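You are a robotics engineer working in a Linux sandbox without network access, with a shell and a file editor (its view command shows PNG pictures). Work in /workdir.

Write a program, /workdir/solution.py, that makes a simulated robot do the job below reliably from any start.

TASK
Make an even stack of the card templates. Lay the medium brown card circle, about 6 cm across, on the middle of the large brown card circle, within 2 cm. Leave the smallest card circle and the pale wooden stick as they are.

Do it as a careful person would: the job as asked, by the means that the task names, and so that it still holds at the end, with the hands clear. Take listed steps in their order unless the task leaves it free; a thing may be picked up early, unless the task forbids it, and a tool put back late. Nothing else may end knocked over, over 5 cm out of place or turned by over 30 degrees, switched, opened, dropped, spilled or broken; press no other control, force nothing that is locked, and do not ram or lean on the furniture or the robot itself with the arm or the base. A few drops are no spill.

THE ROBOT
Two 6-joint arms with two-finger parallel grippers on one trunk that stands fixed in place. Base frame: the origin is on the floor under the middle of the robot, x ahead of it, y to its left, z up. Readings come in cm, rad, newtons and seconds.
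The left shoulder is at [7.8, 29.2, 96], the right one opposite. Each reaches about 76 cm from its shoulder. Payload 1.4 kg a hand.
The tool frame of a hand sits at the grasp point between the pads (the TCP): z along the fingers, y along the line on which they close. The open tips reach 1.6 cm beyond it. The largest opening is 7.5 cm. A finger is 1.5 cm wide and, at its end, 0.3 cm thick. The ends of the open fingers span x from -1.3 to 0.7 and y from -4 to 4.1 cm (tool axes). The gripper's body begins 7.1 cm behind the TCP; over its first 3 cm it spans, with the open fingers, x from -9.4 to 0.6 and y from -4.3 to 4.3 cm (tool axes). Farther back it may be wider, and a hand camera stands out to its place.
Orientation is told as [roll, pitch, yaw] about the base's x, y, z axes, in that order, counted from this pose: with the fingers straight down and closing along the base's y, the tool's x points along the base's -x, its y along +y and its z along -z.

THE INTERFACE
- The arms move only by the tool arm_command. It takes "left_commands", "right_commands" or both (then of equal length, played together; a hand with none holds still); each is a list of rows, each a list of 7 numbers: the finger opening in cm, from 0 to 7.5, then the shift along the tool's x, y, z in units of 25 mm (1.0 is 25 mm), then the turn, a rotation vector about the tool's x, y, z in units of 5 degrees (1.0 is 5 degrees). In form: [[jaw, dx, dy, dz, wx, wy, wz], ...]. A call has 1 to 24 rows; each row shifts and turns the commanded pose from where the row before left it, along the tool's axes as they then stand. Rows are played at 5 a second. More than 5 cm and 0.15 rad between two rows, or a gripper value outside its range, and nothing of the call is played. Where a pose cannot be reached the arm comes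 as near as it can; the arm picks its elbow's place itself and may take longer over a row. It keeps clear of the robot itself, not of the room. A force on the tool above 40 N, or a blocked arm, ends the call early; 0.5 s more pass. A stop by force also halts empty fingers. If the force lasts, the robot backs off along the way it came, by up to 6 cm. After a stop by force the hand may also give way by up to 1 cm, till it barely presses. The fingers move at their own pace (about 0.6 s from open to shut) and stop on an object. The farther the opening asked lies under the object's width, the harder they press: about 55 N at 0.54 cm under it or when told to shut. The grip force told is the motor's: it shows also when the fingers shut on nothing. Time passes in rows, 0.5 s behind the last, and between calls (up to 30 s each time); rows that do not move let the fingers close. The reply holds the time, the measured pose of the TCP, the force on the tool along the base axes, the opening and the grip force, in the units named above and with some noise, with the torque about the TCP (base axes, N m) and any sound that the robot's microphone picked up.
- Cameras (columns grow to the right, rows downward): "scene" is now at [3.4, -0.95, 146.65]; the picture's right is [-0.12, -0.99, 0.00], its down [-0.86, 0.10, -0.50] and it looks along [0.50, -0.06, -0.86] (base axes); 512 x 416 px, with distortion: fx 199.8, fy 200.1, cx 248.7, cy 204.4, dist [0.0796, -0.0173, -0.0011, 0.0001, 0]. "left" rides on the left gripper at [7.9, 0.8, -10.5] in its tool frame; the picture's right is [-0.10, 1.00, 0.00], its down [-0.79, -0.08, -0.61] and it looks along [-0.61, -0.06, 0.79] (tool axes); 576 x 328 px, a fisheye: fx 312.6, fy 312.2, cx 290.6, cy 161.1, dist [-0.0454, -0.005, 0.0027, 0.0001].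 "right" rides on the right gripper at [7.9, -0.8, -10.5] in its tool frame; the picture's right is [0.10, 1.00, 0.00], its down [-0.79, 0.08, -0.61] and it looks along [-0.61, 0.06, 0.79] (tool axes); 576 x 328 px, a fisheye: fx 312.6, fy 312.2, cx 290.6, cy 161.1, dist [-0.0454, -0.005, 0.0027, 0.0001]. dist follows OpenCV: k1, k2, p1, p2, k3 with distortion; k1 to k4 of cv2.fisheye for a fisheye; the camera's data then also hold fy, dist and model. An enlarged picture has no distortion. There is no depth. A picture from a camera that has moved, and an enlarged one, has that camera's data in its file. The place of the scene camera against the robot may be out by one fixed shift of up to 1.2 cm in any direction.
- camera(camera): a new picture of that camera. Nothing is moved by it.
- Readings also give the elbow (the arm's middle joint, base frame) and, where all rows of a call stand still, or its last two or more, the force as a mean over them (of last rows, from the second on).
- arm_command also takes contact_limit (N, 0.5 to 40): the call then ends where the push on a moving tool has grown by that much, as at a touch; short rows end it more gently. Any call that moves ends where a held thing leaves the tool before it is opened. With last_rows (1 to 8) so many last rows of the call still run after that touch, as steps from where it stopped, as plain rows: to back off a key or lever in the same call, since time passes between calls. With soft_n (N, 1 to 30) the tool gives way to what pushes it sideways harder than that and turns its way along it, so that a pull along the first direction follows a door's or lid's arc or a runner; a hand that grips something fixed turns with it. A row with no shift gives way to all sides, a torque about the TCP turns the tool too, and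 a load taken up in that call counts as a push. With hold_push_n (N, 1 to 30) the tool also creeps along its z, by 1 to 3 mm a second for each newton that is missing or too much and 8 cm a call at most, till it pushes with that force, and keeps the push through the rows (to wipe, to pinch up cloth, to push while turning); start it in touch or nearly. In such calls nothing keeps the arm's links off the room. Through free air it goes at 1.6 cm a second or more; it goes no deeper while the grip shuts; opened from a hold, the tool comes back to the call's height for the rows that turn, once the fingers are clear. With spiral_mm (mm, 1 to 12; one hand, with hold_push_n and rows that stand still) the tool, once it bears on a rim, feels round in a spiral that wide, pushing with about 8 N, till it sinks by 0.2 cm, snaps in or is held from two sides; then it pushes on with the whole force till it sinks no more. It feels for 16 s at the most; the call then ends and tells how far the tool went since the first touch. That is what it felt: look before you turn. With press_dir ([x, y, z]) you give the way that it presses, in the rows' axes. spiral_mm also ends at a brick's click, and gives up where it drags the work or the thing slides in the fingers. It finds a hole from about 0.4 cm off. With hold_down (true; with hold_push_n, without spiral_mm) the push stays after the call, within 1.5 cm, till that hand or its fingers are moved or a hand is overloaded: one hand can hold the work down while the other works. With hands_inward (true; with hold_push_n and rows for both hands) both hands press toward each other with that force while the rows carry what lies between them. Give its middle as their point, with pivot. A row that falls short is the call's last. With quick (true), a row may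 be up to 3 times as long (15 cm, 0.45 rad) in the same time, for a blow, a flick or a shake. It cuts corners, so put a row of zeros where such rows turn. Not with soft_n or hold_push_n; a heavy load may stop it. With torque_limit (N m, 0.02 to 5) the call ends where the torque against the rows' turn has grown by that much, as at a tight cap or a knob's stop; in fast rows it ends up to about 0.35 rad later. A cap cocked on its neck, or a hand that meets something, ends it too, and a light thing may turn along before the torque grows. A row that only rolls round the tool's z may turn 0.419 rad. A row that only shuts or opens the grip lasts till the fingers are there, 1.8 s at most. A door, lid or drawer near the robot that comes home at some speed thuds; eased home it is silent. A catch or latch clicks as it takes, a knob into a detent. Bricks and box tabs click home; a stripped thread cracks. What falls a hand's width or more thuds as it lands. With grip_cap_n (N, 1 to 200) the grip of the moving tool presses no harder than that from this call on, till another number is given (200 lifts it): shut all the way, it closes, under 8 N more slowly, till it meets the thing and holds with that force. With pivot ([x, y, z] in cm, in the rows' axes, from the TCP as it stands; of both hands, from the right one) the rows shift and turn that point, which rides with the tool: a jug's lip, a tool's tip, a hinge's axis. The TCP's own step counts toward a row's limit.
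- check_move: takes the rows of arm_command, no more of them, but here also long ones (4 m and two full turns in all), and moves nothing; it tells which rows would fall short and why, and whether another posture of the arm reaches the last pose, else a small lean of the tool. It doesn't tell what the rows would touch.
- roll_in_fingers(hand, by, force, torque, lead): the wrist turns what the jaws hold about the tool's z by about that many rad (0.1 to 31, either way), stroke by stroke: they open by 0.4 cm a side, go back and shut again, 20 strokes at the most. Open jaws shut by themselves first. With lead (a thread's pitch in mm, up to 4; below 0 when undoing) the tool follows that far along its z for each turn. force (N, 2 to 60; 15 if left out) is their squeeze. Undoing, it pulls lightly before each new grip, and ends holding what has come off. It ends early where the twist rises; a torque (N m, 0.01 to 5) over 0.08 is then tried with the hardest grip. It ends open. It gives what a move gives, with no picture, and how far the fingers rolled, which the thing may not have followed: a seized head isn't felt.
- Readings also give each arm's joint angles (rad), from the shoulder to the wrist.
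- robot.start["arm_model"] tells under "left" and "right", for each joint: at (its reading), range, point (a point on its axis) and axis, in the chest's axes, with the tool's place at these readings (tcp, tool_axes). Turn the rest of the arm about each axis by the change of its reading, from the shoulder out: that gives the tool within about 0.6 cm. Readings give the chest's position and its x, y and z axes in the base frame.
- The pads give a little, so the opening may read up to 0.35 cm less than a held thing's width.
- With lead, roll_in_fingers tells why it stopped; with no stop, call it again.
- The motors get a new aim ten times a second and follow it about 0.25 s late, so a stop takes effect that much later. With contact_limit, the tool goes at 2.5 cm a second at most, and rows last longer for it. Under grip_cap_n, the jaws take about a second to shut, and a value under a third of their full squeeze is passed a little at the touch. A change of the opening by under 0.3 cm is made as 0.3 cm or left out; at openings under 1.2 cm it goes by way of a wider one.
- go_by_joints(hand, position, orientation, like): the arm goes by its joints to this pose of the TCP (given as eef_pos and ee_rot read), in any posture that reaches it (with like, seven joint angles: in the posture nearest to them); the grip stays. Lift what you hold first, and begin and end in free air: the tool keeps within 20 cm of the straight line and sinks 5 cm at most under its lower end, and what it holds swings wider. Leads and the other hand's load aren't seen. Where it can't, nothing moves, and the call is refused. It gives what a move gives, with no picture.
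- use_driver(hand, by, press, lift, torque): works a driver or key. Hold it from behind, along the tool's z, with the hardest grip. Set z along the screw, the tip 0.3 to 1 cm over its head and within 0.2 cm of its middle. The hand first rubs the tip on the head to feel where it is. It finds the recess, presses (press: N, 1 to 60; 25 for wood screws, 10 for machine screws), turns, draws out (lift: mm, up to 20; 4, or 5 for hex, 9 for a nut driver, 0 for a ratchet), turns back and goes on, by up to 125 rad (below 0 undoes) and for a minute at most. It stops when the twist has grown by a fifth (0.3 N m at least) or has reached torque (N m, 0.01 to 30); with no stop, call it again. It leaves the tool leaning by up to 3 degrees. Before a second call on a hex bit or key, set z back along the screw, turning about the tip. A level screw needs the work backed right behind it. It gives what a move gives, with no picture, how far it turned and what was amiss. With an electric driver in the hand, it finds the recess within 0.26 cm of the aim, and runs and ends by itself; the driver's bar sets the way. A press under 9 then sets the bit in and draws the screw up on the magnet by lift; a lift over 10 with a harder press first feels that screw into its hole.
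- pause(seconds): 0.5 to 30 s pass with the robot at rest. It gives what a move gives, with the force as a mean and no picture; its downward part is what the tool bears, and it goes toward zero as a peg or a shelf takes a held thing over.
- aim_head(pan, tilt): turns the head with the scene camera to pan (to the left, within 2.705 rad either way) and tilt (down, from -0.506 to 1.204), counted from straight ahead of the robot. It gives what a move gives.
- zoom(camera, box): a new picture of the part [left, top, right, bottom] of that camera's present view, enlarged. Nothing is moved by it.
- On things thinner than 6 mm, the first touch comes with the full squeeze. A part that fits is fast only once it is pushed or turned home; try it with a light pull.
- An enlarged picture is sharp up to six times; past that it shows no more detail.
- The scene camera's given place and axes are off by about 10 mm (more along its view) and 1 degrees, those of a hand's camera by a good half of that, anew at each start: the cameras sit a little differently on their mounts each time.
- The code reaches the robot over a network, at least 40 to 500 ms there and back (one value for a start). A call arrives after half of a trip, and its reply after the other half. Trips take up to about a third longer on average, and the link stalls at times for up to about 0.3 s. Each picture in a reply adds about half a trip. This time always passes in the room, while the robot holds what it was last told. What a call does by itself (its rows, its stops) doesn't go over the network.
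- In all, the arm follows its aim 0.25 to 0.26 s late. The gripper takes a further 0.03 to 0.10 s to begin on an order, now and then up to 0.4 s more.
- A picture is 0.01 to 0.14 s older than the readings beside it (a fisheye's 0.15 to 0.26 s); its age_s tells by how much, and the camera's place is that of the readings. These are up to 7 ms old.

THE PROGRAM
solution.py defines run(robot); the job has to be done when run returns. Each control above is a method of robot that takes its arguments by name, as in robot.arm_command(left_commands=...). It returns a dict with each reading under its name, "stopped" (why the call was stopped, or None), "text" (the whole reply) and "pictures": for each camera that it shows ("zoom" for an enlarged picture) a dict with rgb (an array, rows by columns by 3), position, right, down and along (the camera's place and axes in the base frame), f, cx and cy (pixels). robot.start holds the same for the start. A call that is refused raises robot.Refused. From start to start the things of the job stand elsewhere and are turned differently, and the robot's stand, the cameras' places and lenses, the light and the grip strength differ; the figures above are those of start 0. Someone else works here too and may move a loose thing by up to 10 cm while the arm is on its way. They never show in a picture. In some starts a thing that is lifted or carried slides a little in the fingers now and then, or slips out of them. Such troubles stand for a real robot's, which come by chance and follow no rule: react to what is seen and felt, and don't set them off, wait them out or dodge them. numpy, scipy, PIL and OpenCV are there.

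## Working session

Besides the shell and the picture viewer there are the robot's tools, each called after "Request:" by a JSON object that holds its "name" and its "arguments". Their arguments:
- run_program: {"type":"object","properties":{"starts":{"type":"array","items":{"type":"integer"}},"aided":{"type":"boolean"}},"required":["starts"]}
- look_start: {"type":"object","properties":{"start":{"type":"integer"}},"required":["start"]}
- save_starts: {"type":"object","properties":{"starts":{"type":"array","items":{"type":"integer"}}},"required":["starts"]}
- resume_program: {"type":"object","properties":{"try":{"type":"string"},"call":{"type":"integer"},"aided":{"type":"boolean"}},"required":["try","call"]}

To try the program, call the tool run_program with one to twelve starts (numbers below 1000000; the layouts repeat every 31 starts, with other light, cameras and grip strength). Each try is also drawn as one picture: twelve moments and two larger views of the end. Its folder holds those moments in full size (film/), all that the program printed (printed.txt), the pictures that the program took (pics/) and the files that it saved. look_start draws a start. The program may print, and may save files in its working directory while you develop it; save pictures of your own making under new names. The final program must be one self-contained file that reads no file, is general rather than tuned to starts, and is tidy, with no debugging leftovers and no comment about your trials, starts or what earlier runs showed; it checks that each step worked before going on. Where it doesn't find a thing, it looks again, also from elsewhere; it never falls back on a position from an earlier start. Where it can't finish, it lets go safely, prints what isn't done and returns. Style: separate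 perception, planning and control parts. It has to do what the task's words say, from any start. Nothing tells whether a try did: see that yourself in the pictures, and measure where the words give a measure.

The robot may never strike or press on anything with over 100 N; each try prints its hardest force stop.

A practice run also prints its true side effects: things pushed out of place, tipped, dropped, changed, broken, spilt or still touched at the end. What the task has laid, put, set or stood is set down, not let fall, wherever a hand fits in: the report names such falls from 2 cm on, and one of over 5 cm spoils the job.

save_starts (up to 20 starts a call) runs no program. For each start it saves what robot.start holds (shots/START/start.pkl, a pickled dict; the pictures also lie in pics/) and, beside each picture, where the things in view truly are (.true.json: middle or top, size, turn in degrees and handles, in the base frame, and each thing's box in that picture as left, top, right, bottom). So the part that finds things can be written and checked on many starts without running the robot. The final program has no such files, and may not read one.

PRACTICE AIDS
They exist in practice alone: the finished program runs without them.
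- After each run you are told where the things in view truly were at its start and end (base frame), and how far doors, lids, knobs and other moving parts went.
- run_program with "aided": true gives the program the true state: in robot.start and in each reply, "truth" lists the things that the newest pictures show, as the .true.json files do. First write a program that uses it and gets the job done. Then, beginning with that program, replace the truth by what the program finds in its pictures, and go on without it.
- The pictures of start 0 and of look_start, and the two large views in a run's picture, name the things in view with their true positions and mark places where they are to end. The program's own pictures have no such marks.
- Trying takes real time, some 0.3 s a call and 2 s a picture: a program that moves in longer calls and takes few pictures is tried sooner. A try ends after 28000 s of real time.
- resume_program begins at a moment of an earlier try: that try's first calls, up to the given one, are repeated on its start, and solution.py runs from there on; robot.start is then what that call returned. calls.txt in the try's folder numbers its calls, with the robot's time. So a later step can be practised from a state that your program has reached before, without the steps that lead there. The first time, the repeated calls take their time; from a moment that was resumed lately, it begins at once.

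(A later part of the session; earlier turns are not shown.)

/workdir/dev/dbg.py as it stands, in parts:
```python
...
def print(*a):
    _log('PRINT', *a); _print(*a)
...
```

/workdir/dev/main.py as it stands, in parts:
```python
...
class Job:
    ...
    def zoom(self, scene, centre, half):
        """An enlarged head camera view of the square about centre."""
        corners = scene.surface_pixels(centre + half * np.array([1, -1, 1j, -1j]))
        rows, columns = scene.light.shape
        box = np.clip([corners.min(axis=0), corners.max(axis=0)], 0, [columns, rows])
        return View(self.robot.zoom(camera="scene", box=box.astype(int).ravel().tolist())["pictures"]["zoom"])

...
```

```bash
cd /workdir; sed -n 1,520p solution.py
```

```text
"""Stack the medium card circle on the middle of the large one.

Card this thin cannot be pinched up, so it is slid with the shut fingertips.
Pressing on its trailing rim lifts its leading rim a little; brought against the
large card at a slant, that rim rides up. The other hand then holds the large
card still while the medium one is slid to its middle.

Lengths are in cm, forces in N, angles in rad. A place on the work surface is a
complex number x + iy in the base frame, and a direction is one of length 1.
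"""
import copy
import itertools
from dataclasses import dataclass

import cv2
import numpy as np
from scipy.ndimage import gaussian_filter, map_coordinates, minimum_filter
from scipy.optimize import least_squares
from scipy.spatial.transform import Rotation

MEDIUM_RADIUS = 3.0         # roughly, from the task; the pictures give the real sizes
BENCH_HEIGHT = 75.3         # roughly; the hand cameras and touch give the real height
CENTRED = 1.2               # the task allows 2 cm
TIP = np.array([0.2, 0.0, 1.6])     # end of the shut fingers, in the tool frame
UP = np.array([0.0, 0.0, 1.0])


class Setback(Exception):
    """A step did not work: let go, look again and start from what is there."""


class HeldUp(Setback):
    """An arm did not get where it was sent."""


def xyz(place, height=0.0):
    place = np.asarray(place)
    return np.stack([place.real, place.imag, np.full(place.shape, float(height))], axis=-1)


def flat(point):
    return complex(point[0], point[1])


def towards(vector):
    return vector / max(abs(vector), 1e-9)


def turn(degrees):
    return np.exp(1j * np.radians(degrees))


def rotation(vector):
    return cv2.Rodrigues(np.asarray(vector, float))[0]


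# ---------------------------------------------------------------- perception

WARM = 0.3                  # log(red / blue) of card and of wood lies above this


@dataclass(frozen=True)
class Disc:
    centre: complex
    radius: float

    def at(self, centre):
        return Disc(complex(centre), self.radius)

    def overlap(self, other):
        """How far the two rims reach into each other; negative for a gap."""
        return self.radius + other.radius - abs(self.centre - other.centre)


class Grid:
    """A square of evenly spaced places on the work surface."""

    def __init__(self, centre, half, cell):
        steps = np.arange(-round(half / cell), round(half / cell) + 1) * cell
        self.cell = cell
        self.places = centre + steps[None, :] + 1j * steps[:, None]

    def lookup(self, image, places):
        index = (np.asarray(places) - self.places[0, 0]) / self.cell
        return map_coordinates(image, [index.imag, index.real], order=1)

    def peak(self, image, around, reach):
        image = np.where(abs(self.places - around) <= reach, image, -np.inf)
        best = np.unravel_index(image.argmax(), image.shape)
        return image[best], self.places[best]


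class View:
    """A picture, its camera, and the height at which the cards lie in it."""

    def __init__(self, picture, height=BENCH_HEIGHT):
        smooth = cv2.GaussianBlur(picture["rgb"].astype(np.float32), (0, 0), 0.7)
        red, green, blue = np.log(smooth + 4).transpose(2, 0, 1)
        self.warmth = red - blue
        self.tint = green - (red + blue) / 2
        self.light = (red + green + blue) / 3
        self.edges = card_edges(self.warmth, self.light, 1.2)
        self.height = height
        self.origin = np.array(picture["position"], float)
        self.axes = np.array([picture[axis] for axis in ("right", "down", "along")], float)
        self.lens = np.array([[picture["f"], 0, picture["cx"]],
                              [0, picture.get("fy", picture["f"]), picture["cy"]], [0, 0, 1.0]])
        self.distortion = np.array(picture.get("dist", np.zeros(5)), float)
        self.model = cv2.fisheye if picture.get("model") == "fisheye" else cv2

    def turned(self, vector, pivot, height):
        """The same picture with its camera turned about pivot."""
        view, matrix = copy.copy(self), rotation(vector)
        view.origin = pivot + matrix @ (self.origin - pivot)
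        view.axes = self.axes @ matrix.T
        view.height = height
        return view

    def pixels(self, points):
        local = (np.reshape(points, (-1, 3)) - self.origin) @ self.axes.T
        pixels = self.model.projectPoints(local[None], np.zeros(3), np.zeros(3),
                                          self.lens, self.distortion)[0].reshape(-1, 2)
        pixels[local[:, 2] < 1] = -1e3
        return pixels.reshape(np.shape(points)[:-1] + (2,))

    def ray(self, pixel):
        ideal = self.model.undistortPoints(np.array([[pixel]], float), self.lens, self.distortion)
        ray = np.append(ideal, 1.0) @ self.axes
        return ray / np.linalg.norm(ray)

    def surface_pixels(self, places):
        return self.pixels(xyz(places, self.height))

    def from_above(self, grid):
        """Warmth, tint and light at the grid's places; NaN outside the picture."""
        pixels = self.surface_pixels(grid.places)
        return [sample(channel, pixels) for channel in (self.warmth, self.tint, self.light)]


def sample(channel, pixels):
    return cv2.remap(np.ascontiguousarray(channel), pixels.astype(np.float32), None, cv2.INTER_LINEAR,
                     borderMode=cv2.BORDER_CONSTANT, borderValue=np.nan)


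def card_edges(warmth, light, blur):
    """A field that points out of a card along its rim: to colder colours or, on wood, to lighter ones."""
    def gradient(channel):
        return blur * (gaussian_filter(channel, blur, order=(0, 1)) + 1j * gaussian_filter(channel, blur, order=(1, 0)))

    on_wood = minimum_filter(np.nan_to_num(warmth), round(6 * blur) + 1) > WARM
    return np.nan_to_num(2 * on_wood * gradient(light) - gradient(warmth))


def ring_match(field, cell, radius, width, order=1):
    """How well the field's phase is order times the outward direction of a ring about each place."""
    offsets = Grid(0, radius + 2.5 * width, cell).places
    ring = np.exp(-((abs(offsets) - radius) / width) ** 2)
    ring = ring / ring.sum() * np.exp(1j * order * np.angle(offsets))
    return cv2.filter2D(field.real, -1, ring.real) + cv2.filter2D(field.imag, -1, ring.imag)


def spot_disc(view, around, reach, radii, beside=None):
    """Roughly, the card of one of these radii that stands out most; beside is one of the same stock."""
    grid = Grid(around, reach + 1.3 * max(radii), min(radii) / 24)
    warmth, tint, light = view.from_above(grid)
    edges = card_edges(warmth, light, 1.2)
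    edges /= abs(edges) + 0.1
    likeness = 1.0
    if beside:
        inside = abs(grid.places - beside.centre) < beside.radius + 0.3
        edges[inside] = 0
        unlike = np.hypot(warmth - np.nanmedian(warmth[inside]), 3 * (tint - np.nanmedian(tint[inside])))
        likeness = cv2.blur((unlike < 0.15).astype(float), (28, 28))
    found = [(*grid.peak(likeness * ring_match(edges, grid.cell, radius, 0.05 * radius), around, reach), radius)
             for radius in radii]
    _, centre, radius = max(found, key=lambda entry: entry[0])
    return Disc(centre, radius)


SPOKES = turn(np.arange(0, 360, 3))
RIM_WEIGHT = 0.5            # neighbouring spokes err alike, so each counts for less


def rim_pixels(view, disc, window):
    """Where the card ends near the disc's rim: the spokes that show it, the pixels, the normals.

    Distances along the normals count in mm on the card, or in pixels where those are coarser."""
    rim, along, outward = (view.surface_pixels(disc.centre + (disc.radius + step) * SPOKES) for step in (0, 0.1j, 0.1))
    along = (along - rim) / (np.linalg.norm(along - rim, axis=1, keepdims=True) + 1e-9)
    normals = np.c_[-along[:, 1], along[:, 0]]
    unit = np.clip(((outward - rim) * normals).sum(axis=1, keepdims=True), 1, 4)
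    lines = rim[:, None] + (unit * normals)[:, None] * np.arange(-window, window + 0.05, 0.125)[:, None]
    edges = np.stack([sample(view.edges.real, lines), sample(view.edges.imag, lines)], axis=-1)
    strength = np.nan_to_num((edges * normals[:, None]).sum(axis=-1))
    pixels = lines[np.arange(len(SPOKES)), strength.argmax(axis=1)]
    sides = np.stack([pixels - 4 * normals, pixels + 4 * normals])
    warmth, light = sample(view.warmth, sides), sample(view.light, sides)
    shown = (strength.max(axis=1) > 0.06) & (warmth[0] > WARM) & (light[0] - light[1] < 0.5)
    return SPOKES[shown], pixels[shown], (normals / unit)[shown]


def fit_rims(model, values, spreads):
    """Fit the values of model, which maps them to (view, discs), to the rims in the picture.

    Returns the values and, for each disc, the share of its rim that agrees with them."""
    prior = values = np.array(values, float)
    for window, tolerance in ((12, 4.0), (8, 2.0), (4, 0.8), (3, 0.6)):
        view, discs = model(values)
        rims = [rim_pixels(view, disc, window) for disc in discs]

        def misses(trial):
            view, discs = model(trial)
            return [((view.surface_pixels(disc.centre + disc.radius * spokes) - pixels) * normals).sum(1)
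                    if len(spokes) else np.zeros(0)
                    for disc, (spokes, pixels, normals) in zip(discs, rims)]

        def residuals(trial):
            miss = np.concatenate(misses(trial)) / tolerance
            return np.r_[RIM_WEIGHT * np.sign(miss) * np.sqrt(np.log1p(miss ** 2)), (trial - prior) / spreads]

        values = least_squares(residuals, values, x_scale=spreads).x
    return values, [np.sum(abs(miss) < 1.2) / len(SPOKES) for miss in misses(values)]


def measure_disc(view, rough, share=0.35):
    """The disc's exact place and size, or None if less than this share of its rim shows."""
    def model(values):
        return view, [Disc(flat(values), values[2])]

    values, (support,) = fit_rims(model, [rough.centre.real, rough.centre.imag, rough.radius], np.ones(3))
    return model(values)[1][0] if support > share else None


def find_outline(view, large, expected, reach):
    """The medium card on the large one, from the thin shadow along its rim, or None."""
    grid = Grid(expected.centre, reach + expected.radius + 0.5, 0.05)
    warmth, _, light = view.from_above(grid)
    on_large = (abs(grid.places - large.centre) < large.radius) & (warmth > WARM)
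    on_large = cv2.erode(on_large.astype(np.uint8), np.ones((11, 11))) > 0
    if not on_large.any():
        return None
    xx, xy, yy = (gaussian_filter(np.nan_to_num(light), 1.6, order=order)
                  for order in ((0, 2), (1, 1), (2, 0)))
    line = xx - yy + 2j * xy        # across a dark line: its phase is twice the normal's angle
    line = on_large * line / (abs(line) + 3 * np.median(abs(line[on_large])) + 1e-9)
    match = np.max([ring_match(line, grid.cell, expected.radius + extra, 0.07, order=2)
                    for extra in (0, 0.07, 0.14)], axis=0)
    share_on_large = ring_match(on_large + 0j, grid.cell, expected.radius, 0.07, order=0)
    score, centre = grid.peak(match / np.sqrt(np.maximum(share_on_large, 0.4)), expected.centre, reach)
    return expected.at(centre) if score > 0.13 else None


def find_fingertip(light, guess):
    """The pixel of the shut fingers' apex; they rise dark from the picture's lower edge."""
    column, row = np.round(guess).astype(int)
    half = 35
    patch = np.exp(light[row - half:row + 2 * half, column - half:column + half])
    finger, ground = np.median(patch[-10:, half - 12:half + 12]), np.median(patch[:10])
    _, labels = cv2.connectedComponents((patch < finger + 0.3 * (ground - finger)).astype(np.uint8))
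    label = np.bincount(labels[-1], labels[-1] > 0).argmax()
    rows, columns = np.nonzero(labels == label)
    if label == 0 or rows.min() == 0:
        return None
    return np.array([column - half + columns[rows <= rows.min() + 1].mean(), row - half + rows.min()])


class Layout:
    """The two cards and how much room there is around them, from one view from afar."""

    def __init__(self, view, large, medium):
        self.large, self.medium = large, medium
        self.grid = Grid((large.centre + medium.centre) / 2, 24, 0.15)
        warmth, tint, light = view.from_above(self.grid)
        beyond = np.minimum(*(abs(self.grid.places - disc.centre) - disc.radius for disc in (large, medium)))
        border = (beyond > 0.4) & (beyond < 1.2)
        warmth, tint, light = (channel - np.nanmedian(channel[border]) for channel in (warmth, tint, light))
        solid = (warmth > 0.3) | (light < -1.1) | np.isnan(light)
        cloth = np.hypot(warmth, 2 * tint) > 0.3
        self.solid_distance, self.cloth_distance = (
            self._distance(mask & (beyond > 0.3)) for mask in (solid, cloth))

    def _distance(self, mask):
        mask = cv2.morphologyEx(mask.astype(np.uint8), cv2.MORPH_OPEN, np.ones((3, 3)))
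        return cv2.distanceTransform(1 - mask, cv2.DIST_L2, cv2.DIST_MASK_PRECISE) * self.grid.cell

    def room(self, places):
        """Distances to the nearest solid thing and to the nearest sheet of cloth."""
        return self.grid.lookup(self.solid_distance, places), self.grid.lookup(self.cloth_distance, places)


def find_large(view, around, reach):
    return measure_disc(view, spot_disc(view, around, reach, MEDIUM_RADIUS * np.arange(1.8, 3.7, 0.1)))


def find_medium_beside(view, large):
    """The medium card, unless it lies on the large one; the small card is told apart by its size."""
    rough = spot_disc(view, large.centre, 28, MEDIUM_RADIUS * np.array([0.92, 1.0, 1.08]), beside=large)
    medium = measure_disc(view, rough, 0.35 if rough.overlap(large) > 0 else 0.6)
    return medium if medium and abs(medium.radius / MEDIUM_RADIUS - 1) < 0.17 else None


def has_changed(before, after, grid, balls):
    """Whether a brown or wooden thing came or went, where the arm (as balls) hides neither view."""
    difference = abs(np.nan_to_num(before.from_above(grid)[0] - after.from_above(grid)[0]))
    rays = xyz(grid.places, after.height) - after.origin
    rays /= np.linalg.norm(rays, axis=-1, keepdims=True)
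    for ball in balls:
        difference[np.linalg.norm(np.cross(rays, ball[:3] - after.origin), axis=-1) < ball[3] + 3] = 0
    changed = cv2.erode((difference > 0.35).astype(np.uint8), np.ones((4, 4)))
    return changed.sum() * grid.cell ** 2 > 1.0


class Tracker:
    """Follows the cards in one hand's pictures, measured from that hand's own fingertip.

    The arm's readings are some degrees off, so each picture is levelled by the cards' rims."""

    def __init__(self, cards, picture):
        self.brightest = View(picture).light        # only the fingers stay dark in all pictures
        self.large, self.medium, self.height = cards.large, cards.medium, BENCH_HEIGHT
        self.bearing = towards(cards.large.centre - cards.medium.centre)
        self.tilt, self.yaw = np.zeros(2), 0.0
        self.tip_range = self.view = None
        self.reach, self.tilt_doubt, self.height_doubt = 6.0, 0.05, 0.7

    def update(self, picture, tip, touching, follow_medium):
        """Place the cards anew. The medium one shows by its free rim or, once well on, by its outline."""
        overlap = self.medium.overlap(self.large)
        sticks_out = follow_medium and overlap < 2 * self.medium.radius - 0.8
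        rim_shows = follow_medium and overlap < 3.6
        if touching:
            self.height = tip[2]
        discs = [self.large, self.medium] if sticks_out else [self.large]
        found, support = self._level(self._anchored(View(picture, self.height), tip), tip, discs)
        leader = 1 if rim_shows else 0
        if support[leader] < 0.25:
            raise Setback("the hand's camera does not show the card where it should be")
        drift = found[leader].centre - discs[leader].centre
        self.large = found[0] if support[0] > 0.15 else self.large.at(self.large.centre + drift)
        if rim_shows or not (follow_medium and touching):
            self.medium = self.medium.at(self.medium.centre + drift)
        if follow_medium and not rim_shows:
            self.medium = find_outline(self.view, self.large, self.medium, 1.0) or self.medium
        if touching:
            self._rescale(tip)
        if self.bearing and rim_shows and support[0] > 0.15:
            self._align(tip)
        self.reach, self.tilt_doubt, self.height_doubt = 2.5, 0.012, 0.08 if touching else 0.3

    def _anchored(self, view, tip):
        """Move the camera so that the fingertip in the picture is where the arm reads it."""
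        self.brightest = np.maximum(self.brightest, view.light)
        nominal = view.pixels(tip)
        seen = find_fingertip(self.brightest, nominal)
        if self.tip_range is None:
            self.tip_range = np.linalg.norm(tip - view.origin)
        view.origin = tip - self.tip_range * view.ray(nominal if seen is None else seen)
        return view

    def _level(self, view, tip, discs):
        """Level the view by these discs; returns them as found, and the share of each rim that shows."""
        def model(values):
            moved = [disc.at(flat(pair)) for disc, pair in zip(discs, values[3:].reshape(-1, 2))]
            return view.turned([*values[:2], self.yaw], tip, values[2]), moved

        def fit(centres):
            doubts = np.r_[self.tilt_doubt, self.tilt_doubt, self.height_doubt, [2.0] * 2 * len(discs)]
            return fit_rims(model, [*self.tilt, self.height, *xyz(centres)[:, :2].ravel()], doubts)

        rough = view.turned([*self.tilt, self.yaw], tip, self.height)
        expected = np.array([disc.centre for disc in discs])
        spotted = np.array([spot_disc(rough, disc.centre, self.reach, disc.radius * np.array([0.94, 1, 1.06])).centre
                            for disc in discs])
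        guesses = [expected, spotted]
        if abs((spotted - expected)[0] - (spotted - expected)[-1]) > 1.0:
            guesses += [expected + shift for shift in spotted - expected]
        values, support = max(map(fit, guesses), key=lambda result: sum(result[1]))
        self.tilt, self.height = values[:2], values[2]
        self.view, found = model(values)
        return found, support

    def _rescale(self, tip):
        """The tip is on the cards: slide the camera along its ray to the tip until that shows."""
        ray = (tip - self.view.origin) / self.tip_range
        extra = (self.height - tip[2]) / ray[2]
        if abs(extra) > 2.0:
            raise Setback("the fingertip is not on the surface")
        self.tip_range += extra
        self.height = self.view.height = tip[2]
        self.view.origin = self.view.origin - extra * ray
        self.large, self.medium = (disc.at(disc.centre - extra * flat(ray)) for disc in (self.large, self.medium))

    def _align(self, tip):
        """Turn about the vertical so that the cards bear on each other as they did from afar."""
        correction = self.bearing / towards(self.large.centre - self.medium.centre)
        self.yaw += np.angle(correction)
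        self.large, self.medium = (disc.at(flat(tip) + (disc.centre - flat(tip)) * correction)
                                   for disc in (self.large, self.medium))
        self.bearing = None


# ------------------------------------------------------------------ planning

# Balls (x, y, z, radius) that cover a hand, in the tool frame.
HAND_BALLS = np.array(
    [(0, 0, 1, 0.7), (-1.2, 0, -1.5, 1.6), (-2, 0, -3.8, 2.4), (-6.3, 0, -4.3, 2.4),
     (4, 0, -11, 1.5), (8.3, 0, -11.8, 2.4)]
    + [(x, y, -6.7, 2.0) for x in (-7.8, -4.4, -1) for y in (-3.2, 0, 3.2)]
    + [(-4.4, 0, z, 3.1) for z in (-10, -13, -16)])
STANDOFF = 12.0             # a hand comes and goes along its fingers from this far back
WELL_BENT, STRETCHED = 0.95, 0.5        # elbow angles


class Chain:
    """Kinematics of one arm."""

    def __init__(self, start, side):
        model = start["arm_model"][side]
        chest, axes = np.array(start["chest position"]), np.array(start["chest axes"])
        ranges = np.array(model["range"])
        self.moving = ranges[:, 1] > ranges[:, 0]
        self.low, self.high = ranges[self.moving].T
        self.home = np.array(model["at"])[self.moving]
        self.points = np.array(model["point"])[self.moving] @ axes + chest
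        self.axes = np.array(model["axis"])[self.moving] @ axes
        self.tcp = np.array(model["tcp"]) @ axes + chest
        self.tool = Rotation.from_matrix((np.array(model["tool_axes"]) @ axes).T).as_matrix()
        self.base = flat(self.points[0])

    def forward(self, angles):
        """The TCP, the tool's axes (as columns), and each joint's point and axis."""
        matrix, shift, points, axes = np.eye(3), np.zeros(3), [], []
        for point, axis, angle in zip(self.points, self.axes, angles - self.home):
            points.append(matrix @ point + shift)
            axes.append(matrix @ axis)
            matrix = matrix @ rotation(axis / np.linalg.norm(axis) * angle)
            shift = points[-1] - matrix @ point
        return matrix @ self.tcp + shift, matrix @ self.tool, np.array(points), np.array(axes)

    def jacobian(self, angles):
        """The fingertip's shift and turn for each joint."""
        tcp, tool, points, axes = self.forward(angles)
        return np.vstack([np.cross(axes, tcp + tool @ TIP - points).T, axes.T])

    def solve(self, tip, tool):
        """Joint angles that put the fingertip there, or None."""
        angles, weights = self.home, np.repeat([1.0, 20.0], 3)
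        for _ in range(40):
            tcp, now, _, _ = self.forward(angles)
            error = weights * np.r_[tip - tcp - now @ TIP, cv2.Rodrigues(tool @ now.T)[0].ravel()]
            if np.linalg.norm(error) < 0.01:
                return angles
            jacobian = weights[:, None] * self.jacobian(angles)
            step = np.linalg.solve(jacobian.T @ jacobian + 0.5 * np.eye(6), jacobian.T @ error)
            angles = np.clip(angles + step * min(1, 0.4 / abs(step).max()), self.low, self.high)
        return None

    def at_ease(self, angles, bend=WELL_BENT):
        """No joint is near its end and the elbow is bent at least this much."""
        return (angles is not None and angles[2] > bend
                and np.minimum(angles - self.low, self.high - angles).min() > 0.12)

    def balls(self, angles):
        """Balls (x, y, z, radius) that cover the arm."""
        tcp, tool, (_, shoulder, elbow, wrist, knuckle, _), axes = self.forward(angles)
        links = [(shoulder, elbow, 6.0), (elbow, wrist, 4.2), (wrist, knuckle, 3.5),
                 (knuckle - 2 * axes[4], knuckle + 2 * axes[4], 3.3)]
        return np.vstack([np.c_[HAND_BALLS[:, :3] @ tool.T + tcp, HAND_BALLS[:, 3]]]
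                         + [np.linspace([*a, radius], [*b, radius], 7) for a, b, radius in links])


def clearance(first, second):
    between = np.linalg.norm(first[:, None, :3] - second[None, :, :3], axis=2)
    return (between - first[:, None, 3] - second[None, :, 3]).min()


def tool_axes(lean, camera_side):
    """Fingers down, their tips ahead by lean per unit of height, the camera on the given side."""
    z = xyz(lean, -1.0) / np.hypot(abs(lean), 1)
    x = xyz(camera_side, (camera_side.conjugate() * lean).real)
    x /= np.linalg.norm(x)
    return np.column_stack([x, np.cross(z, x), z])


def slope(degrees):
    return np.tan(np.radians(degrees))


def stays_high(tool):
    """Whether the hand's body and camera pass over low things while the fingertip is down."""
    body = HAND_BALLS[3:]
    return ((body[:, :3] - TIP) @ tool[2] - body[:, 3]).min() > 1.5


def slider_options(chain, places, heading, bend):
    """Tool axes for sliding, best first: leaning back from the goal, the camera looking across."""
    options, outward = [], towards(places[0] - chain.base)
    sides = sorted((heading * turn(60), heading * turn(-60)), key=lambda side: abs(side + outward))
    for camera_side, back in itertools.product((*sides, -outward), (30, 18, 6)):
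        for tilt in range(12, 50, 3):
            tool = tool_axes(heading * slope(back) + outward * slope(tilt), camera_side)
            postures = (chain.solve(xyz(place, BENCH_HEIGHT + 2), tool) for place in places)
            if stays_high(tool) and all(chain.at_ease(angles, bend) for angles in postures):
                options.append(tool)
                break
    return options


def holder_options(chain, large, medium, other_arm):
    """(Spot, tool axes) for holding, best first: about in line with the slide, clear of the other arm."""
    options, heading = [], towards(large.centre - medium.centre)
    for end, offset in itertools.product((1, -1), range(-60, 61, 20)):
        away = end * heading * turn(offset)
        spot = large.centre + away * (large.radius - 2.0)
        if end < 0 and abs(medium.centre - large.centre) > 2.5:
            continue
        for lean, roll in itertools.product((4, 11, 18, 26), (-105, -85, -45, 0, 45, 85, 105)):
            tool = tool_axes(-away * slope(lean), towards(chain.base - spot) * turn(roll))
            postures = [chain.solve(xyz(spot, BENCH_HEIGHT) - back * tool[:, 2], tool) for back in (0, STANDOFF)]
            if stays_high(tool) and all(chain.at_ease(angles) for angles in postures):
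```

```bash
cd /workdir; sed -n 520,999p solution.py
```

```text
            if stays_high(tool) and all(chain.at_ease(angles) for angles in postures):
                room = min(clearance(chain.balls(angles), other_arm) for angles in postures)
                if room > 1.5:
                    options.append((0.7 * lean + 0.012 * offset ** 2 - 10 * min(room, 4.0), spot, tool))
    return [option[1:] for option in sorted(options, key=lambda option: option[0])]


@dataclass(frozen=True)
class Route:
    """Places of the medium card's centre, counted from the large card's centre."""
    via: complex
    launch: complex         # just short of the rim
    landing: complex        # just over the rim
    grip: complex           # the fingertip, counted from the medium card's centre


def plan_route(layout):
    """The way over the large card's rim that is most slanted and keeps clearest of other things."""
    large, medium = layout.large, layout.medium
    touch = large.radius + medium.radius
    start = medium.centre - large.centre

    def cost(begin, end, grip, keep_off=0.0):
        begin, end = np.broadcast_arrays(np.atleast_1d(begin), end)
        centres = np.linspace(begin, end, 20)
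        solid, cloth = layout.room(large.centre + centres)
        finger = np.minimum(*layout.room(large.centre + centres + grip))
        intrusions = ((30, medium.radius + 0.5 - solid), (1.5, medium.radius - cloth),
                      (100, 1.5 - finger), (100, keep_off - abs(centres)))
        density = 0.2 + sum(weight * np.maximum(depth, 0) ** 2 for weight, depth in intrusions)
        return density.mean(axis=0) * abs(end - begin)

    options = []
    for side in turn(np.arange(0, 360, 4)):
        launch, grip = side * (touch + 0.5), side * (medium.radius - 0.6)
        vias = Grid((start + launch) / 2, 0.75 * abs(start - launch) + 1, 0.1 * abs(start - launch) + 0.1).places
        vias = vias.ravel()
        approach = cost(start, vias, grip, touch + 0.4) + cost(vias, launch, grip, touch + 0.4)
        for slant in (-55, -40, -25, 0, 25, 40, 55):
            stroke = launch - side * turn(slant) * np.arange(0, 6, 0.05)
            landing = stroke[np.argmax(abs(stroke) < touch - 0.9)]
            total = approach.min() + cost(launch, landing, grip) + cost(landing, 0, grip) + 0.2 * (55 - abs(slant))
            options.append((total[0], Route(vias[approach.argmin()], launch, landing, grip)))
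    total, route = min(options, key=lambda option: option[0])
    if total > 120:
        raise Setback("there is no free way between the cards")
    return route


# ------------------------------------------------------------------- control

STIFFNESS = np.array([80, 80, 80, 10, 10, 10]) * 100.0      # of the joints, N cm / rad
JOINT_FRICTION = np.array([40, 90, 70, 6, 5, 4])            # N cm
CARD_FRICTION = 0.35
FINGERS_DOWN = np.diag([-1.0, 1.0, -1.0])                   # the tool's axes at orientation zero
LIGHT_PRESS, HOLDING_PRESS, CROSSING_PRESSES = 3.0, 6.0, (10.0, 12.0, 13.0)


class Hand:
    """One arm used as a single finger. Its joints are springs, so it presses by aiming past."""

    def __init__(self, robot, side):
        self.robot, self.side = robot, side
        self.chain = Chain(robot.start, side)
        self.readings = robot.start
        self.command = self.pose
        self.tool = FINGERS_DOWN
        self.force = 0.0
        self.low = False

    @property
    def pose(self):
        matrix = Rotation.from_euler("xyz", self.readings[f"{self.side}_ee_rot"]).as_matrix()
        return np.array(self.readings[f"{self.side}_eef_pos"]), matrix @ FINGERS_DOWN

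    @property
    def tip(self):
        tcp, tool = self.pose
        return tcp + tool @ TIP

    @property
    def place(self):
        return flat(self.tip)

    @property
    def angles(self):
        return np.array(self.readings[f"{self.side}_joint angles"])[self.chain.moving]

    def picture(self):
        return self.robot.camera(camera=self.side)["pictures"][self.side]

    def _check(self, reply):
        self.readings = reply
        if reply["stopped"] or "out of reach" in reply["text"]:
            self.command, self.force = self.pose, 0.0
            raise HeldUp(f"the {self.side} arm was held up: {reply['stopped'] or 'out of reach'}")

    def _rows(self, poses):
        """The rows that take the command through these poses, fingers shut."""
        return [[0.0, *(axes.T @ (tcp - before) / 2.5).tolist(),
                 *(Rotation.from_matrix(axes.T @ tool).as_rotvec(degrees=True) / 5).tolist()]
                for (before, axes), (tcp, tool) in zip([self.command, *poses], poses)]

    def _move(self, tcp, tool, step, rest=0):
        """Move the command straight to this pose, by at most step in a row."""
        now, axes = self.command
        twist = Rotation.from_matrix(axes.T @ tool).as_rotvec()
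        count = max(1, int(np.ceil(max(np.linalg.norm(tcp - now) / step, np.linalg.norm(twist) / 0.1))))
        rows = self._rows([(now + share * (tcp - now), axes @ rotation(share * twist))
                           for share in np.arange(1, count + 1) / count]) + [[0.0] * 7] * rest
        self.command = tcp, tool
        for first in range(0, len(rows), 24):
            self._check(self.robot.arm_command(**{f"{self.side}_commands": rows[first:first + 24]}))

    def _sprung(self, angles, force, motion):
        """The command that keeps the joints at these angles, exerting force while moving along motion."""
        jacobian = self.chain.jacobian(angles)
        rates = np.linalg.solve(jacobian, np.r_[motion, 0, 0, 0])
        torques = jacobian[:3].T @ force + JOINT_FRICTION * np.tanh(rates / 0.008)
        return self.chain.forward(angles + torques / STIFFNESS)[:2]

    def _aim(self, tip, force=np.zeros(3), motion=np.zeros(3), step=0.5, rest=0):
        angles = self.chain.solve(tip, self.tool)
        if angles is None:
            raise Setback(f"the {self.side} hand cannot reach that far")
        self._move(*self._sprung(angles, force, motion), step, rest)

    def can_press(self, places, tool, force, margin):
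        """Whether the arm can come down and press at these places in turn without meeting the robot."""
        tips = [xyz(places[0], BENCH_HEIGHT) - STANDOFF * tool[:, 2]]
        tips += [xyz(place - margin * towards(place), BENCH_HEIGHT - margin / 2) for place in places]
        standoff, *postures = (self.chain.solve(tip, tool) for tip in tips)
        if standoff is None or any(angles is None for angles in postures):
            return False
        poses = [self.chain.forward(angles)[:2] for angles in np.linspace(self.angles, standoff, 5)[1:]]
        poses += [self._sprung(angles, -load * UP, np.zeros(3)) for angles in postures for load in (0, force)]
        return "fall short" not in self.robot.check_move(**{f"{self.side}_commands": self._rows(poses)})["text"]

    def shut(self):
        self._move(*self.command, step=1.0, rest=4)

    def travel(self, tip, tool):
        """A long move through free air."""
        tcp = tip - tool @ TIP
        orientation = Rotation.from_matrix(tool @ FINGERS_DOWN).as_euler("xyz")
        try:
            reply = self.robot.go_by_joints(hand=self.side, position=tcp.tolist(), orientation=orientation.tolist())
        except self.robot.Refused as refusal:
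            raise HeldUp(f"the {self.side} arm cannot get there: {refusal}") from None
        self.command, self.tool = (tcp, tool), tool
        self._check(reply)

    def come_near(self, place, tool):
        self.travel(xyz(place, BENCH_HEIGHT) - STANDOFF * tool[:, 2], tool)
        self.low = True

    def hover(self, place, height, trim=0j):
        """Come down to this height over the place."""
        self._aim(xyz(place + trim, height), motion=xyz(place - self.place, -1.0), step=1.5, rest=1)

    def land(self, place, height, force):
        """Set the tip down on the surface, which is expected at about this height."""
        trim = 0j
        for above in (2.0, 1.4, 1.0, 0.6, 0.2):
            before = self.tip[2]
            self.hover(place, height + above, trim)
            if above < 1.2 and self.tip[2] > height + above + 0.3 and abs(self.tip[2] - before) < 0.08:
                break
            trim += 0.4 * (place - self.place)
        for _ in range(6):
            before = self.tip[2]
            self._aim(xyz(place + trim / 2, before), -force * UP, -0.5 * UP, rest=1)
            if before - self.tip[2] < 0.15:
                self.force = force
                return
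        raise Setback(f"the {self.side} fingertip found no surface")

    def press(self, force):
        self._aim(self.tip, -force * UP)
        self.force = force

    def drag(self, shift, stride=2.0):
        """Slide what lies under the tip by shift, keeping up the press."""
        goal, heading, trim = self.place + shift, towards(shift), 0j
        for _ in range(int(abs(shift) / stride) + 6):
            left = goal - self.place
            if abs(left) < 0.2 or (left / heading).real < 0.05:
                return
            direction = xyz(towards(left))
            waypoint = self.place + towards(left) * min(abs(left), stride)
            self._aim(xyz(waypoint + trim, self.tip[2]), self.force * (CARD_FRICTION * direction - UP),
                      direction, step=0.4)
            trim += 0.7 * (waypoint - self.place)
            if abs(trim) > 4.0:
                raise Setback(f"the {self.side} fingertip is stuck")

    def lift(self, by=1.5):
        """Take the sideways load off first, or the card would follow."""
        tip = self.tip
        if self.force:
            self._aim(tip, -UP, step=1.0)
            self.force = 0.0
        self._aim(tip + by * UP, motion=UP, step=1.0)

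    def back_off(self):
        """Let go and draw back from the surface, whatever happened before."""
        if not self.low:
            return
        try:
            self.lift(2.0)
        except Setback as setback:
            print(setback)
        for _ in range(4):
            missing = BENCH_HEIGHT + 10 - self.tip[2]
            if missing < 1:
                break
            tcp, tool = self.command
            try:
                self._move(tcp - min(missing, 10) * self.pose[1][:, 2], tool, step=2.0)
            except Setback as setback:
                print(setback)
        self.low = False

    def park(self, swing=0.0):
        """Wait beside the work, out of the head camera's way."""
        outward = turn(np.sign(self.chain.base.imag) * (5 + swing))
        self.travel(xyz(self.chain.base + 21 * outward, BENCH_HEIGHT + 23), tool_axes(0j, -outward))


# ------------------------------------------------------------------- the job

WORK_AREA, WORK_REACH = 42 + 0j, 30.0       # what both hands can reach
ROUNDS = 9


class Job:
    def __init__(self, robot):
        self.robot = robot
        self.left, self.right = Hand(robot, "left"), Hand(robot, "right")
        self.medium_radius = MEDIUM_RADIUS
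        self.touched_at = None      # where the large card lay when a fingertip came down
        self.pushed = 0j
        self.crossings = 0
        self.next_slider = None     # set when the hands have to swap their parts
        self.margin = 1.5           # kept from the robot's own body
        self.reference = None       # the last view from afar

    def run(self):
        """Returns what is left undone, or None."""
        for rounds_left in range(ROUNDS, -1, -1):
            try:
                layout = self.survey()
                miss = abs(layout.medium.centre - layout.large.centre)
                strayed = self.strayed(layout.large)
                if miss < (CENTRED if rounds_left else 1.8) and not (strayed and rounds_left):
                    print(f"The medium card lies {miss:.1f} cm from the middle of the large one.")
                    return None
                undone = f"the medium card is {miss:.1f} cm from the middle of the large one"
                if rounds_left and strayed and (miss < CENTRED or abs(strayed) > 2.5):
                    self.move_large(layout, -strayed)
                elif rounds_left:
                    self.stack(layout)
            except (Setback, self.robot.Refused) as setback:
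                undone = str(setback)
                print(f"Setback: {setback}.")
                if isinstance(setback, HeldUp):
                    self.margin += 1.0
            finally:
                for hand in sorted((self.left, self.right), key=lambda hand: -hand.force):
                    hand.back_off()
        return undone

    def strayed(self, large):
        """How far this work has pushed the large card, if that is worth undoing."""
        if self.touched_at is not None and abs(large.centre - self.touched_at) < 5.0:
            self.pushed += large.centre - self.touched_at
        self.touched_at = None
        return self.pushed if abs(self.pushed) > 1.2 else 0

    # Looking from afar

    def zoom(self, scene, centre, half):
        """An enlarged head camera view of the square about centre."""
        corners = scene.surface_pixels(centre + half * np.array([1, -1, 1j, -1j]))
        rows, columns = scene.light.shape
        box = np.clip([corners.min(axis=0), corners.max(axis=0)], 0, [columns, rows])
        return View(self.robot.zoom(camera="scene", box=box.astype(int).ravel().tolist())["pictures"]["zoom"])

    def survey(self):
        """Park the arms and find both cards, from other angles too if need be."""
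        for swing, pan in ((0, 0.0), (25, 0.4), (25, -0.4)):
            for hand in (self.left, self.right):
                hand.park(swing)
                hand.shut()
            self.robot.aim_head(pan=pan, tilt=1.05)
            scene = View(self.robot.camera(camera="scene")["pictures"]["scene"])
            wide = self.zoom(scene, WORK_AREA * np.exp(0.5j * pan), WORK_REACH)
            large = find_large(wide, WORK_AREA, WORK_REACH)
            if not large:
                continue
            medium = find_medium_beside(wide, large)
            if medium:
                self.medium_radius = medium.radius
            else:
                close = self.zoom(scene, large.centre, large.radius + 2)
                medium = find_outline(close, large, Disc(large.centre, self.medium_radius), large.radius)
            if medium:
                self.reference = scene, wide, WORK_AREA * np.exp(0.5j * pan)
                return Layout(wide, large, medium)
        raise Setback("the two cards are not both to be seen")

    def check_undisturbed(self, layout, hand):
        """Someone may have moved a thing while the hand was on its way."""
        scene, before, centre = self.reference
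        if has_changed(before, self.zoom(scene, centre, WORK_REACH), layout.grid, hand.chain.balls(hand.angles)):
            raise Setback("something was moved")

    # Working with a fingertip

    def choose(self, hand, options, force):
        """The first (places, tool axes) that the hand can press at, with room to spare if possible."""
        for margin in (self.margin, 0.5):
            for places, tool in options:
                if hand.can_press(places, tool, force, margin):
                    return places, tool
        return None

    def choose_slider(self, places, heading):
        """The hand that slides, its tool axes, and the hand that is left to hold."""
        first = self.next_slider or (self.left if places[0].imag > places[-1].imag else self.right)
        hands = (self.left, self.right) if first is self.left else (self.right, self.left)
        for bend, (slider, holder) in itertools.product((WELL_BENT, STRETCHED), (hands, hands[::-1])):
            options = [(places, tool) for tool in slider_options(slider.chain, places, heading, bend)]
            choice = self.choose(slider, options, CROSSING_PRESSES[-1])
            if choice:
                return slider, choice[1], holder
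        raise Setback("the medium card is out of reach")

    @staticmethod
    def look(hand, tracker, on_medium):
        """The card that this hand works on, from a new picture."""
        tracker.update(hand.picture(), hand.tip, hand.force > 0, on_medium)
        return tracker.medium if on_medium else tracker.large

    def approach(self, hand, tool, cards, on_medium, offset):
        """Hover over one of the cards, at offset from its centre; returns the hand's tracker."""
        tracker = Tracker(cards, hand.picture())
        hand.come_near((cards.medium if on_medium else cards.large).centre + offset, tool)
        hand.hover(self.look(hand, tracker, on_medium).centre + offset, tracker.height + 3.0)
        self.look(hand, tracker, on_medium)
        return tracker

    def set_down(self, hand, tracker, on_medium, offset, tolerance):
        """Put the fingertip on a card at offset from its centre; tolerance is for the distance."""
        card, trim = tracker.medium if on_medium else tracker.large, 0j
        for attempt in range(5):
            hand.land(card.centre + offset + trim, tracker.height, LIGHT_PRESS)
            card = self.look(hand, tracker, on_medium)
            reached = hand.place - card.centre
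            radial_miss = abs(abs(reached) - abs(offset))
            if radial_miss < tolerance * (1 + 0.2 * attempt) and abs(reached - offset) < 3 * tolerance:
                return
            if attempt:
                trim += 0.6 * (offset - reached)
            hand.lift()
        raise Setback("the fingertip does not land where it should")

    def slide(self, hand, tracker, goal, tolerance, stride=2.0, longest=5.0):
        """Slide the medium card until its centre is at goal, counted from the large card's centre."""
        for _ in range(int(abs(tracker.large.centre + goal - tracker.medium.centre) / longest) + 3):
            shift = tracker.large.centre + goal - tracker.medium.centre
            if abs(shift) < tolerance:
                return
            self.advance(hand, tracker, shift * min(1, longest / abs(shift)), stride)
        if abs(tracker.large.centre + goal - tracker.medium.centre) > 2 * tolerance:
            raise Setback("the medium card does not follow")

    def advance(self, hand, tracker, shift, stride=2.0):
        """Drag the medium card by shift and look at the result."""
        grip = hand.place - tracker.medium.centre
        hand.drag(shift, stride)
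        tracker.medium = tracker.medium.at(hand.place - grip)
        medium = self.look(hand, tracker, True)
        if abs(hand.place - medium.centre) > medium.radius:
            raise Setback("the fingertip has slipped off the medium card")

    def stack(self, layout):
        """Take the medium card from where it lies to the middle of the large one."""
        large, medium = layout.large, layout.medium
        route = plan_route(layout) if medium.overlap(large) < 0.4 else None
        grip = route.grip if route else towards(medium.centre - large.centre) * (medium.radius - 1.2)
        stops = [medium.centre - large.centre, *([route.via, route.launch] if route else []), 0]
        slider, tool, holder = self.choose_slider([large.centre + stop + grip for stop in stops],
                                                  -towards(route.landing if route else grip))
        tracker = self.approach(slider, tool, layout, True, grip)
        self.check_undisturbed(layout, slider)
        self.touched_at = large.centre
        self.set_down(slider, tracker, True, grip, 0.25 if route else 0.5)
        if route:
            self.cross_rim(slider, tracker, route)
        self.slide_to_middle(slider, holder, tracker)

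    def cross_rim(self, slider, tracker, route):
        """Bring the medium card's leading rim over the large card, which is free to give way."""
        self.slide(slider, tracker, route.via, 0.5)
        self.slide(slider, tracker, route.launch, 0.3)
        grip = (slider.place - tracker.medium.centre) / route.grip
        if abs(np.angle(grip)) > 0.5 or abs(abs(grip) - 1) > 0.12:
            slider.lift()
            self.set_down(slider, tracker, True, route.grip, 0.25)
            self.slide(slider, tracker, route.launch, 0.4)
        slider.press(CROSSING_PRESSES[min(self.crossings, len(CROSSING_PRESSES) - 1)])
        self.crossings += 1
        for _ in range(3):
            self.advance(slider, tracker, tracker.large.centre + route.landing - tracker.medium.centre, 1.5)
            overlap = tracker.medium.overlap(tracker.large)
            if overlap > 0.4:
                slider.press(LIGHT_PRESS)
                return
            if abs(overlap) < 0.12:
                break
        slider.press(LIGHT_PRESS)
        self.withdraw(slider, tracker, "the medium card pushed the large one instead of riding up")

    def withdraw(self, slider, tracker, reason):
        """Draw the medium card clear of the large one and give this attempt up."""
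        side = towards(tracker.medium.centre - tracker.large.centre)
        slider.drag(side * (tracker.medium.overlap(tracker.large) + 1.0))
        raise Setback(reason)

    def slide_to_middle(self, slider, holder, tracker):
        """Hold the large card with the other hand and slide the medium one across it."""
        def overlap_by(depth):
            missing = depth - tracker.medium.overlap(tracker.large)
            if missing > 0.3:
                self.advance(slider, tracker, towards(tracker.large.centre - tracker.medium.centre) * missing)
            return missing > 0.3

        if overlap_by(2.0) and tracker.medium.overlap(tracker.large) < 1.0:
            self.withdraw(slider, tracker, "the cards caught on each other")
        self.hold_large(holder, slider, tracker)
        self.advance(slider, tracker, 0)
        if overlap_by(4.3) and not find_outline(tracker.view, tracker.large, tracker.medium, 1.0):
            self.withdraw(slider, tracker, "the medium card does not show on top of the large one")
        self.slide(slider, tracker, 0, 0.35, stride=1.3, longest=3.5)

    def hold_large(self, holder, slider, cards):
        """Press on the large card, clear of the sliding arm from here to the middle."""
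        ending = slider.chain.solve(slider.tip + xyz(cards.large.centre - cards.medium.centre), slider.tool)
        sweep = np.vstack([slider.chain.balls(angles) for angles in (slider.angles, ending) if angles is not None])
        options = [([spot], tool) for spot, tool in holder_options(holder.chain, cards.large, cards.medium, sweep)]
        choice = self.choose(holder, options, HOLDING_PRESS)
        if not choice:
            self.next_slider = holder
            raise Setback("there is no room to hold the large card")
        (spot,), tool = choice
        offset = spot - cards.large.centre
        self.set_down(holder, self.approach(holder, tool, cards, False, offset), False, offset, 0.7)
        holder.press(HOLDING_PRESS)

    def move_large(self, layout, shift):
        """Drag the large card back by its free part, on the side away from the medium one."""
        large, medium = layout.large, layout.medium
        hand = self.right if large.centre.imag < 10 else self.left
        inward = towards(hand.chain.base - large.centre)
        side = max((inward * turn(angle) for angle in (0, -50, 50)),
                   key=lambda side: min(abs(large.centre + 5.5 * side - medium.centre), 5.0))
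        offset = side * (large.radius + medium.radius) / 2
        tracker = self.approach(hand, tool_axes(-inward * slope(10), inward * turn(-75)), layout, False, offset)
        self.check_undisturbed(layout, hand)
        self.touched_at = large.centre
        self.set_down(hand, tracker, False, offset, 0.7)
        hand.drag(shift)


def run(robot):
    job = Job(robot)
    undone = job.run()
    if undone:
        print(f"Not done: the medium card is not stacked on the large one; {undone}.")
```

```bash
cd /workdir; ls runs/036_start29/pics runs/036_start29/film; cat runs/036_start29/calls.txt | tail -46 | tr '\n' ';'
```

```text
runs/036_start29/film:
00_0s.png
01_9s.png
02_22s.png
03_30s.png
04_44s.png
05_55s.png
06_66s.png
07_79s.png
08_89s.png
09_95s.png
10_108s.png
11_111s.png

runs/036_start29/pics:
000_left.json
000_left.png
000_right.json
000_right.png
000_scene.json
000_scene.png
007_scene.json
007_scene.png
008_zoom.json
008_zoom.png
010_left.json
010_left.png
012_left.json
012_left.png
015_left.json
015_left.png
016_zoom.json
016_zoom.png
024_left.json
024_left.png
028_left.json
028_left.png
031_left.json
031_left.png
035_left.json
035_left.png
041_left.json
041_left.png
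046_left.json
046_left.png
049_right.json
049_right.png
051_right.json
051_right.png
054_right.json
054_right.png
063_right.json
063_right.png
066_left.json
066_left.png
070_left.json
070_left.png
075_left.json
075_left.png
080_left.json
080_left.png
084_left.json
084_left.png
099_scene.json
099_scene.png
100_zoom.json
100_zoom.png
101_zoom.json
101_zoom.png
39 53.6 s camera;40 55.2 s check_move;41 55.5 s camera;42 57.3 s go_by_joints;43 57.6 s camera;44 60.3 s arm_command;45 60.6 s camera;46 62.3 s arm_command;47 63.6 s arm_command;48 64.8 s arm_command;49 66.1 s arm_command;50 67.4 s arm_command;51 69.0 s arm_command;52 70.2 s arm_command;53 70.6 s camera;54 72.1 s arm_command;55 72.4 s camera;56 74.6 s arm_command;57 75.6 s arm_command;58 76.7 s arm_command;59 77.0 s camera;60 78.8 s arm_command;61 80.3 s arm_command;62 81.9 s arm_command;63 82.3 s camera;64 84.1 s arm_command;65 85.6 s arm_command;66 87.4 s arm_command;67 87.8 s camera;68 89.2 s arm_command;69 90.3 s arm_command;70 90.6 s camera;71 92.2 s arm_command;72 93.7 s arm_command;73 95.3 s arm_command;74 96.6 s arm_command;75 98.3 s arm_command;76 100.0 s arm_command;77 101.7 s go_by_joints;78 103.6 s arm_command;79 105.2 s go_by_joints;80 107.0 s arm_command;81 108.5 s aim_head;82 108.8 s camera;83 109.4 s zoom;84 110.9 s zoom;
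```

```bash
cd /workdir; cp solution.py dev/final_v7.py; cat > solution.py <<'EOF'
def run(robot):
    r = robot.start
    print({k: r[k] for k in ("left_eef_pos", "left_ee_rot", "left_elbow", "left_joint angles")})
    robot.aim_head(pan=0.8, tilt=0.8)
    r = robot.camera(camera="scene")
    print([t for t in r["truth"] if "ear" in str(t)])
    robot.zoom(camera="scene", box=[150, 110, 370, 290])
EOF
```

```text
(no output)
```

Request:
{"name": "resume_program", "arguments": {"try": "036_start29", "call": 4, "aided": true}}

```text
start 29: the program ran to its end; ended at 11 s after 3 calls; force stops 0; side effects: none; picture: runs/037_start29/film.png
truly, at the start (base frame, cm): medium card circle middle [45.5, -5.7, 75.3], its own corners [[43.3, -3.5, 75.3], [43.3, -7.8, 75.3], [47.6, -7.8, 75.3], [47.7, -3.5, 75.3]], 100% lying open; large card circle middle [33.0, -15.0, 75.3], its own corners [[27.3, -9.3, 75.3], [27.3, -20.7, 75.3], [38.7, -20.7, 75.3], [38.7, -9.3, 75.3]], 100% lying open; wooden stuffing stick middle [54.6, -17.6, 75.9], turned 99.0 degrees; small card circle middle [49.6, -11.1, 75.3], its own corners [[48.2, -9.7, 75.3], [48.2, -12.5, 75.3], [50.9, -12.5, 75.3], [50.9, -9.7, 75.3]], 100% lying open; pink felt sheet middle [32.2, 17.8, 75.4], its own corners [[20.7, 26.0, 75.1], [19.6, 12.8, 75.1], [39.0, 5.4, 75.5], [42.0, 32.1, 75.2]], 100% lying open; lilac felt sheet middle [31.4, 6.4, 75.4], its own corners [[21.8, 17.4, 75.3], [19.7, -4.2, 75.1], [40.6, -6.7, 75.4], [39.8, 19.8, 75.4]], 100% lying open; short pencil middle [44.5, 4.5, 75.7], turned -78.0 degrees; doll leg middle [47.4, 29.6, 77.1], turned to -0.0 degrees (shut -12.0, open 85.0); purple felt offcut middle [50.6, 12.2, 75.5], its own corners [[47.3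, 22.8, 75.4], [45.4, 2.1, 75.4], [57.5, -1.3, 75.4], [50.2, 25.2, 75.3]], 100% lying open; metal ruler middle [36.1, -28.3, 75.1], turned 14.0 degrees; cutting mat middle [39.6, 0.6, 75.1], turned -90.0 degrees; blue felt offcut middle [37.1, 36.1, 75.1], its own corners [[27.6, 31.6, 75.1], [25.5, 26.8, 75.1], [43.6, 28.7, 75.1], [44.7, 54.1, 75.1]], 100% lying open; drawing compass middle [55.1, 14.9, 75.7], turned -90.0 degrees; doll leg middle [56.1, 28.6, 77.1], turned to -0.1 degrees (shut -12.0, open 85.0); pink felt circle middle [30.0, -37.5, 75.1], its own corners [[27.9, -35.4, 75.1], [27.9, -39.6, 75.1], [32.1, -39.6, 75.1], [32.1, -35.4, 75.1]], 100% lying open; small white felt dot middle [36.5, -38.5, 75.1], its own corners [[35.1, -37.1, 75.1], [35.1, -39.9, 75.1], [37.9, -39.9, 75.1], [37.9, -37.1, 75.1]], 100% lying open
truly, at the end (base frame, cm): medium card circle middle [45.5, -5.7, 75.3], its own corners [[43.3, -3.5, 75.3], [43.3, -7.8, 75.3], [47.6, -7.8, 75.3], [47.7, -3.5, 75.3]], 100% lying open; large card circle middle [33.0, -15.0, 75.3], its own corners [[27.3, -9.3, 75.3], [27.3, -20.7, 75.3], [38.7, -20.7, 75.3], [38.7, -9.3, 75.3]], 100% lying open; wooden stuffing stick middle [54.6, -17.6, 75.9], turned 99.0 degrees; small card circle middle [49.6, -11.1, 75.3], its own corners [[48.2, -9.7, 75.3], [48.2, -12.5, 75.3], [50.9, -12.5, 75.3], [50.9, -9.7, 75.3]], 100% lying open; pink felt circle middle [30.0, -37.5, 75.1], its own corners [[27.9, -35.4, 75.1], [27.9, -39.6, 75.1], [32.1, -39.6, 75.1], [32.1, -35.4, 75.1]], 100% lying open; pink felt circle middle [22.8, -38.0, 75.1], its own corners [[20.7, -35.9, 75.1], [20.7, -40.1, 75.1], [24.9, -40.1, 75.1], [24.9, -35.9, 75.1]], 100% lying open; metal ruler middle [36.1, -28.3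, 75.1], turned 14.0 degrees; blue felt offcut middle [37.1, 36.1, 75.1], its own corners [[27.6, 31.6, 75.1], [25.5, 26.8, 75.1], [43.6, 28.7, 75.1], [44.7, 54.1, 75.1]], 100% lying open; small white felt dot middle [36.5, -38.5, 75.1], its own corners [[35.1, -37.1, 75.1], [35.1, -39.9, 75.1], [37.9, -39.9, 75.1], [37.9, -37.1, 75.1]], 100% lying open; lilac felt circle middle [30.0, -44.5, 75.1], its own corners [[27.9, -42.4, 75.1], [27.9, -46.6, 75.1], [32.1, -46.6, 75.1], [32.1, -42.4, 75.1]], 100% lying open; doll ear middle [49.6, 48.9, 97.4], turned to 0.1 degrees (shut -60.0, open 60.0); lilac felt circle middle [22.8, -45.0, 75.1], its own corners [[20.7, -42.9, 75.1], [20.7, -47.1, 75.1], [24.9, -47.1, 75.1], [24.9, -42.9, 75.1]], 100% lying open; pink felt sheet middle [32.2, 17.8, 75.4], its own corners [[20.7, 26.0, 75.1], [19.6, 12.8, 75.1], [39.0, 5.4, 75.5], [42.0, 32.1, 75.2]], 100% lying open; rolled felt strip middle [35.7, 46.9, 76.3], its own corners [[37.3, 46.2, 77.4], [36.4, 45.6, 75.2], [34.5, 48.0, 75.4], [35.3, 48.6, 77.5]], 30% lying open; near doll arm middle [46.5, 44.5, 81.7], turned to 0.0 degrees (shut -40.0, open 170.0); doll leg middle [47.4, 29.6, 77.1], turned to -0.0 degrees (shut -12.0, open 85.0)
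truly, parts that move: doll leg turns from -12 (shut) to 85 (open) degrees: -0 at the start, -0 to -0 on the way, -0 at the end; doll leg turns from -12 (shut) to 85 (open) degrees: -0.1 at the start, -0.1 to -0.1 on the way, -0.1 at the end; doll ear turns from -60 (shut) to 60 (open) degrees: 0.1 at the start, 0.1 to 0.1 on the way, 0.1 at the end; near doll arm turns from -40 (shut) to 170 (open) degrees: 0 at the start, 0 to 0 on the way, 0 at the end; doll leg turns from -12 (shut) to 85 (open) degrees: -0 at the start, -0 to -0 on the way, -0 at the end
{'left_eef_pos': [27.17, 31.81, 99.9], 'left_ee_rot': [0.002, 0.0, 0.085], 'left_elbow': [6.5, 30.0, 122.4], 'left_joint angles': [-0.084, -0.058, 0.0, 1.806, 1.393, 1.573, 0.002]}
[{'name': 'doll ear', 'centre': [49.6, 48.9, 97.4], 'moves': 'turns', 'axis': [-0.87, -0.49, 0.0], 'pivot': [51.7, 45.0, 95.9], 'now': 0.1, 'shut_open': [-60.0, 60.0]}, {'name': 'near doll arm', 'centre': [46.5, 44.5, 81.7], 'moves': 'turns', 'axis': [-1.0, 0.03, 0.0], 'pivot': [49.0, 44.3, 88.2], 'now': 0.0, 'shut_open': [-40.0, 170.0]}]
```

```bash
cd /workdir; ls runs/037_start29/pics
```

```text
007_scene.json
007_scene.png
008_zoom.json
008_zoom.png
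```

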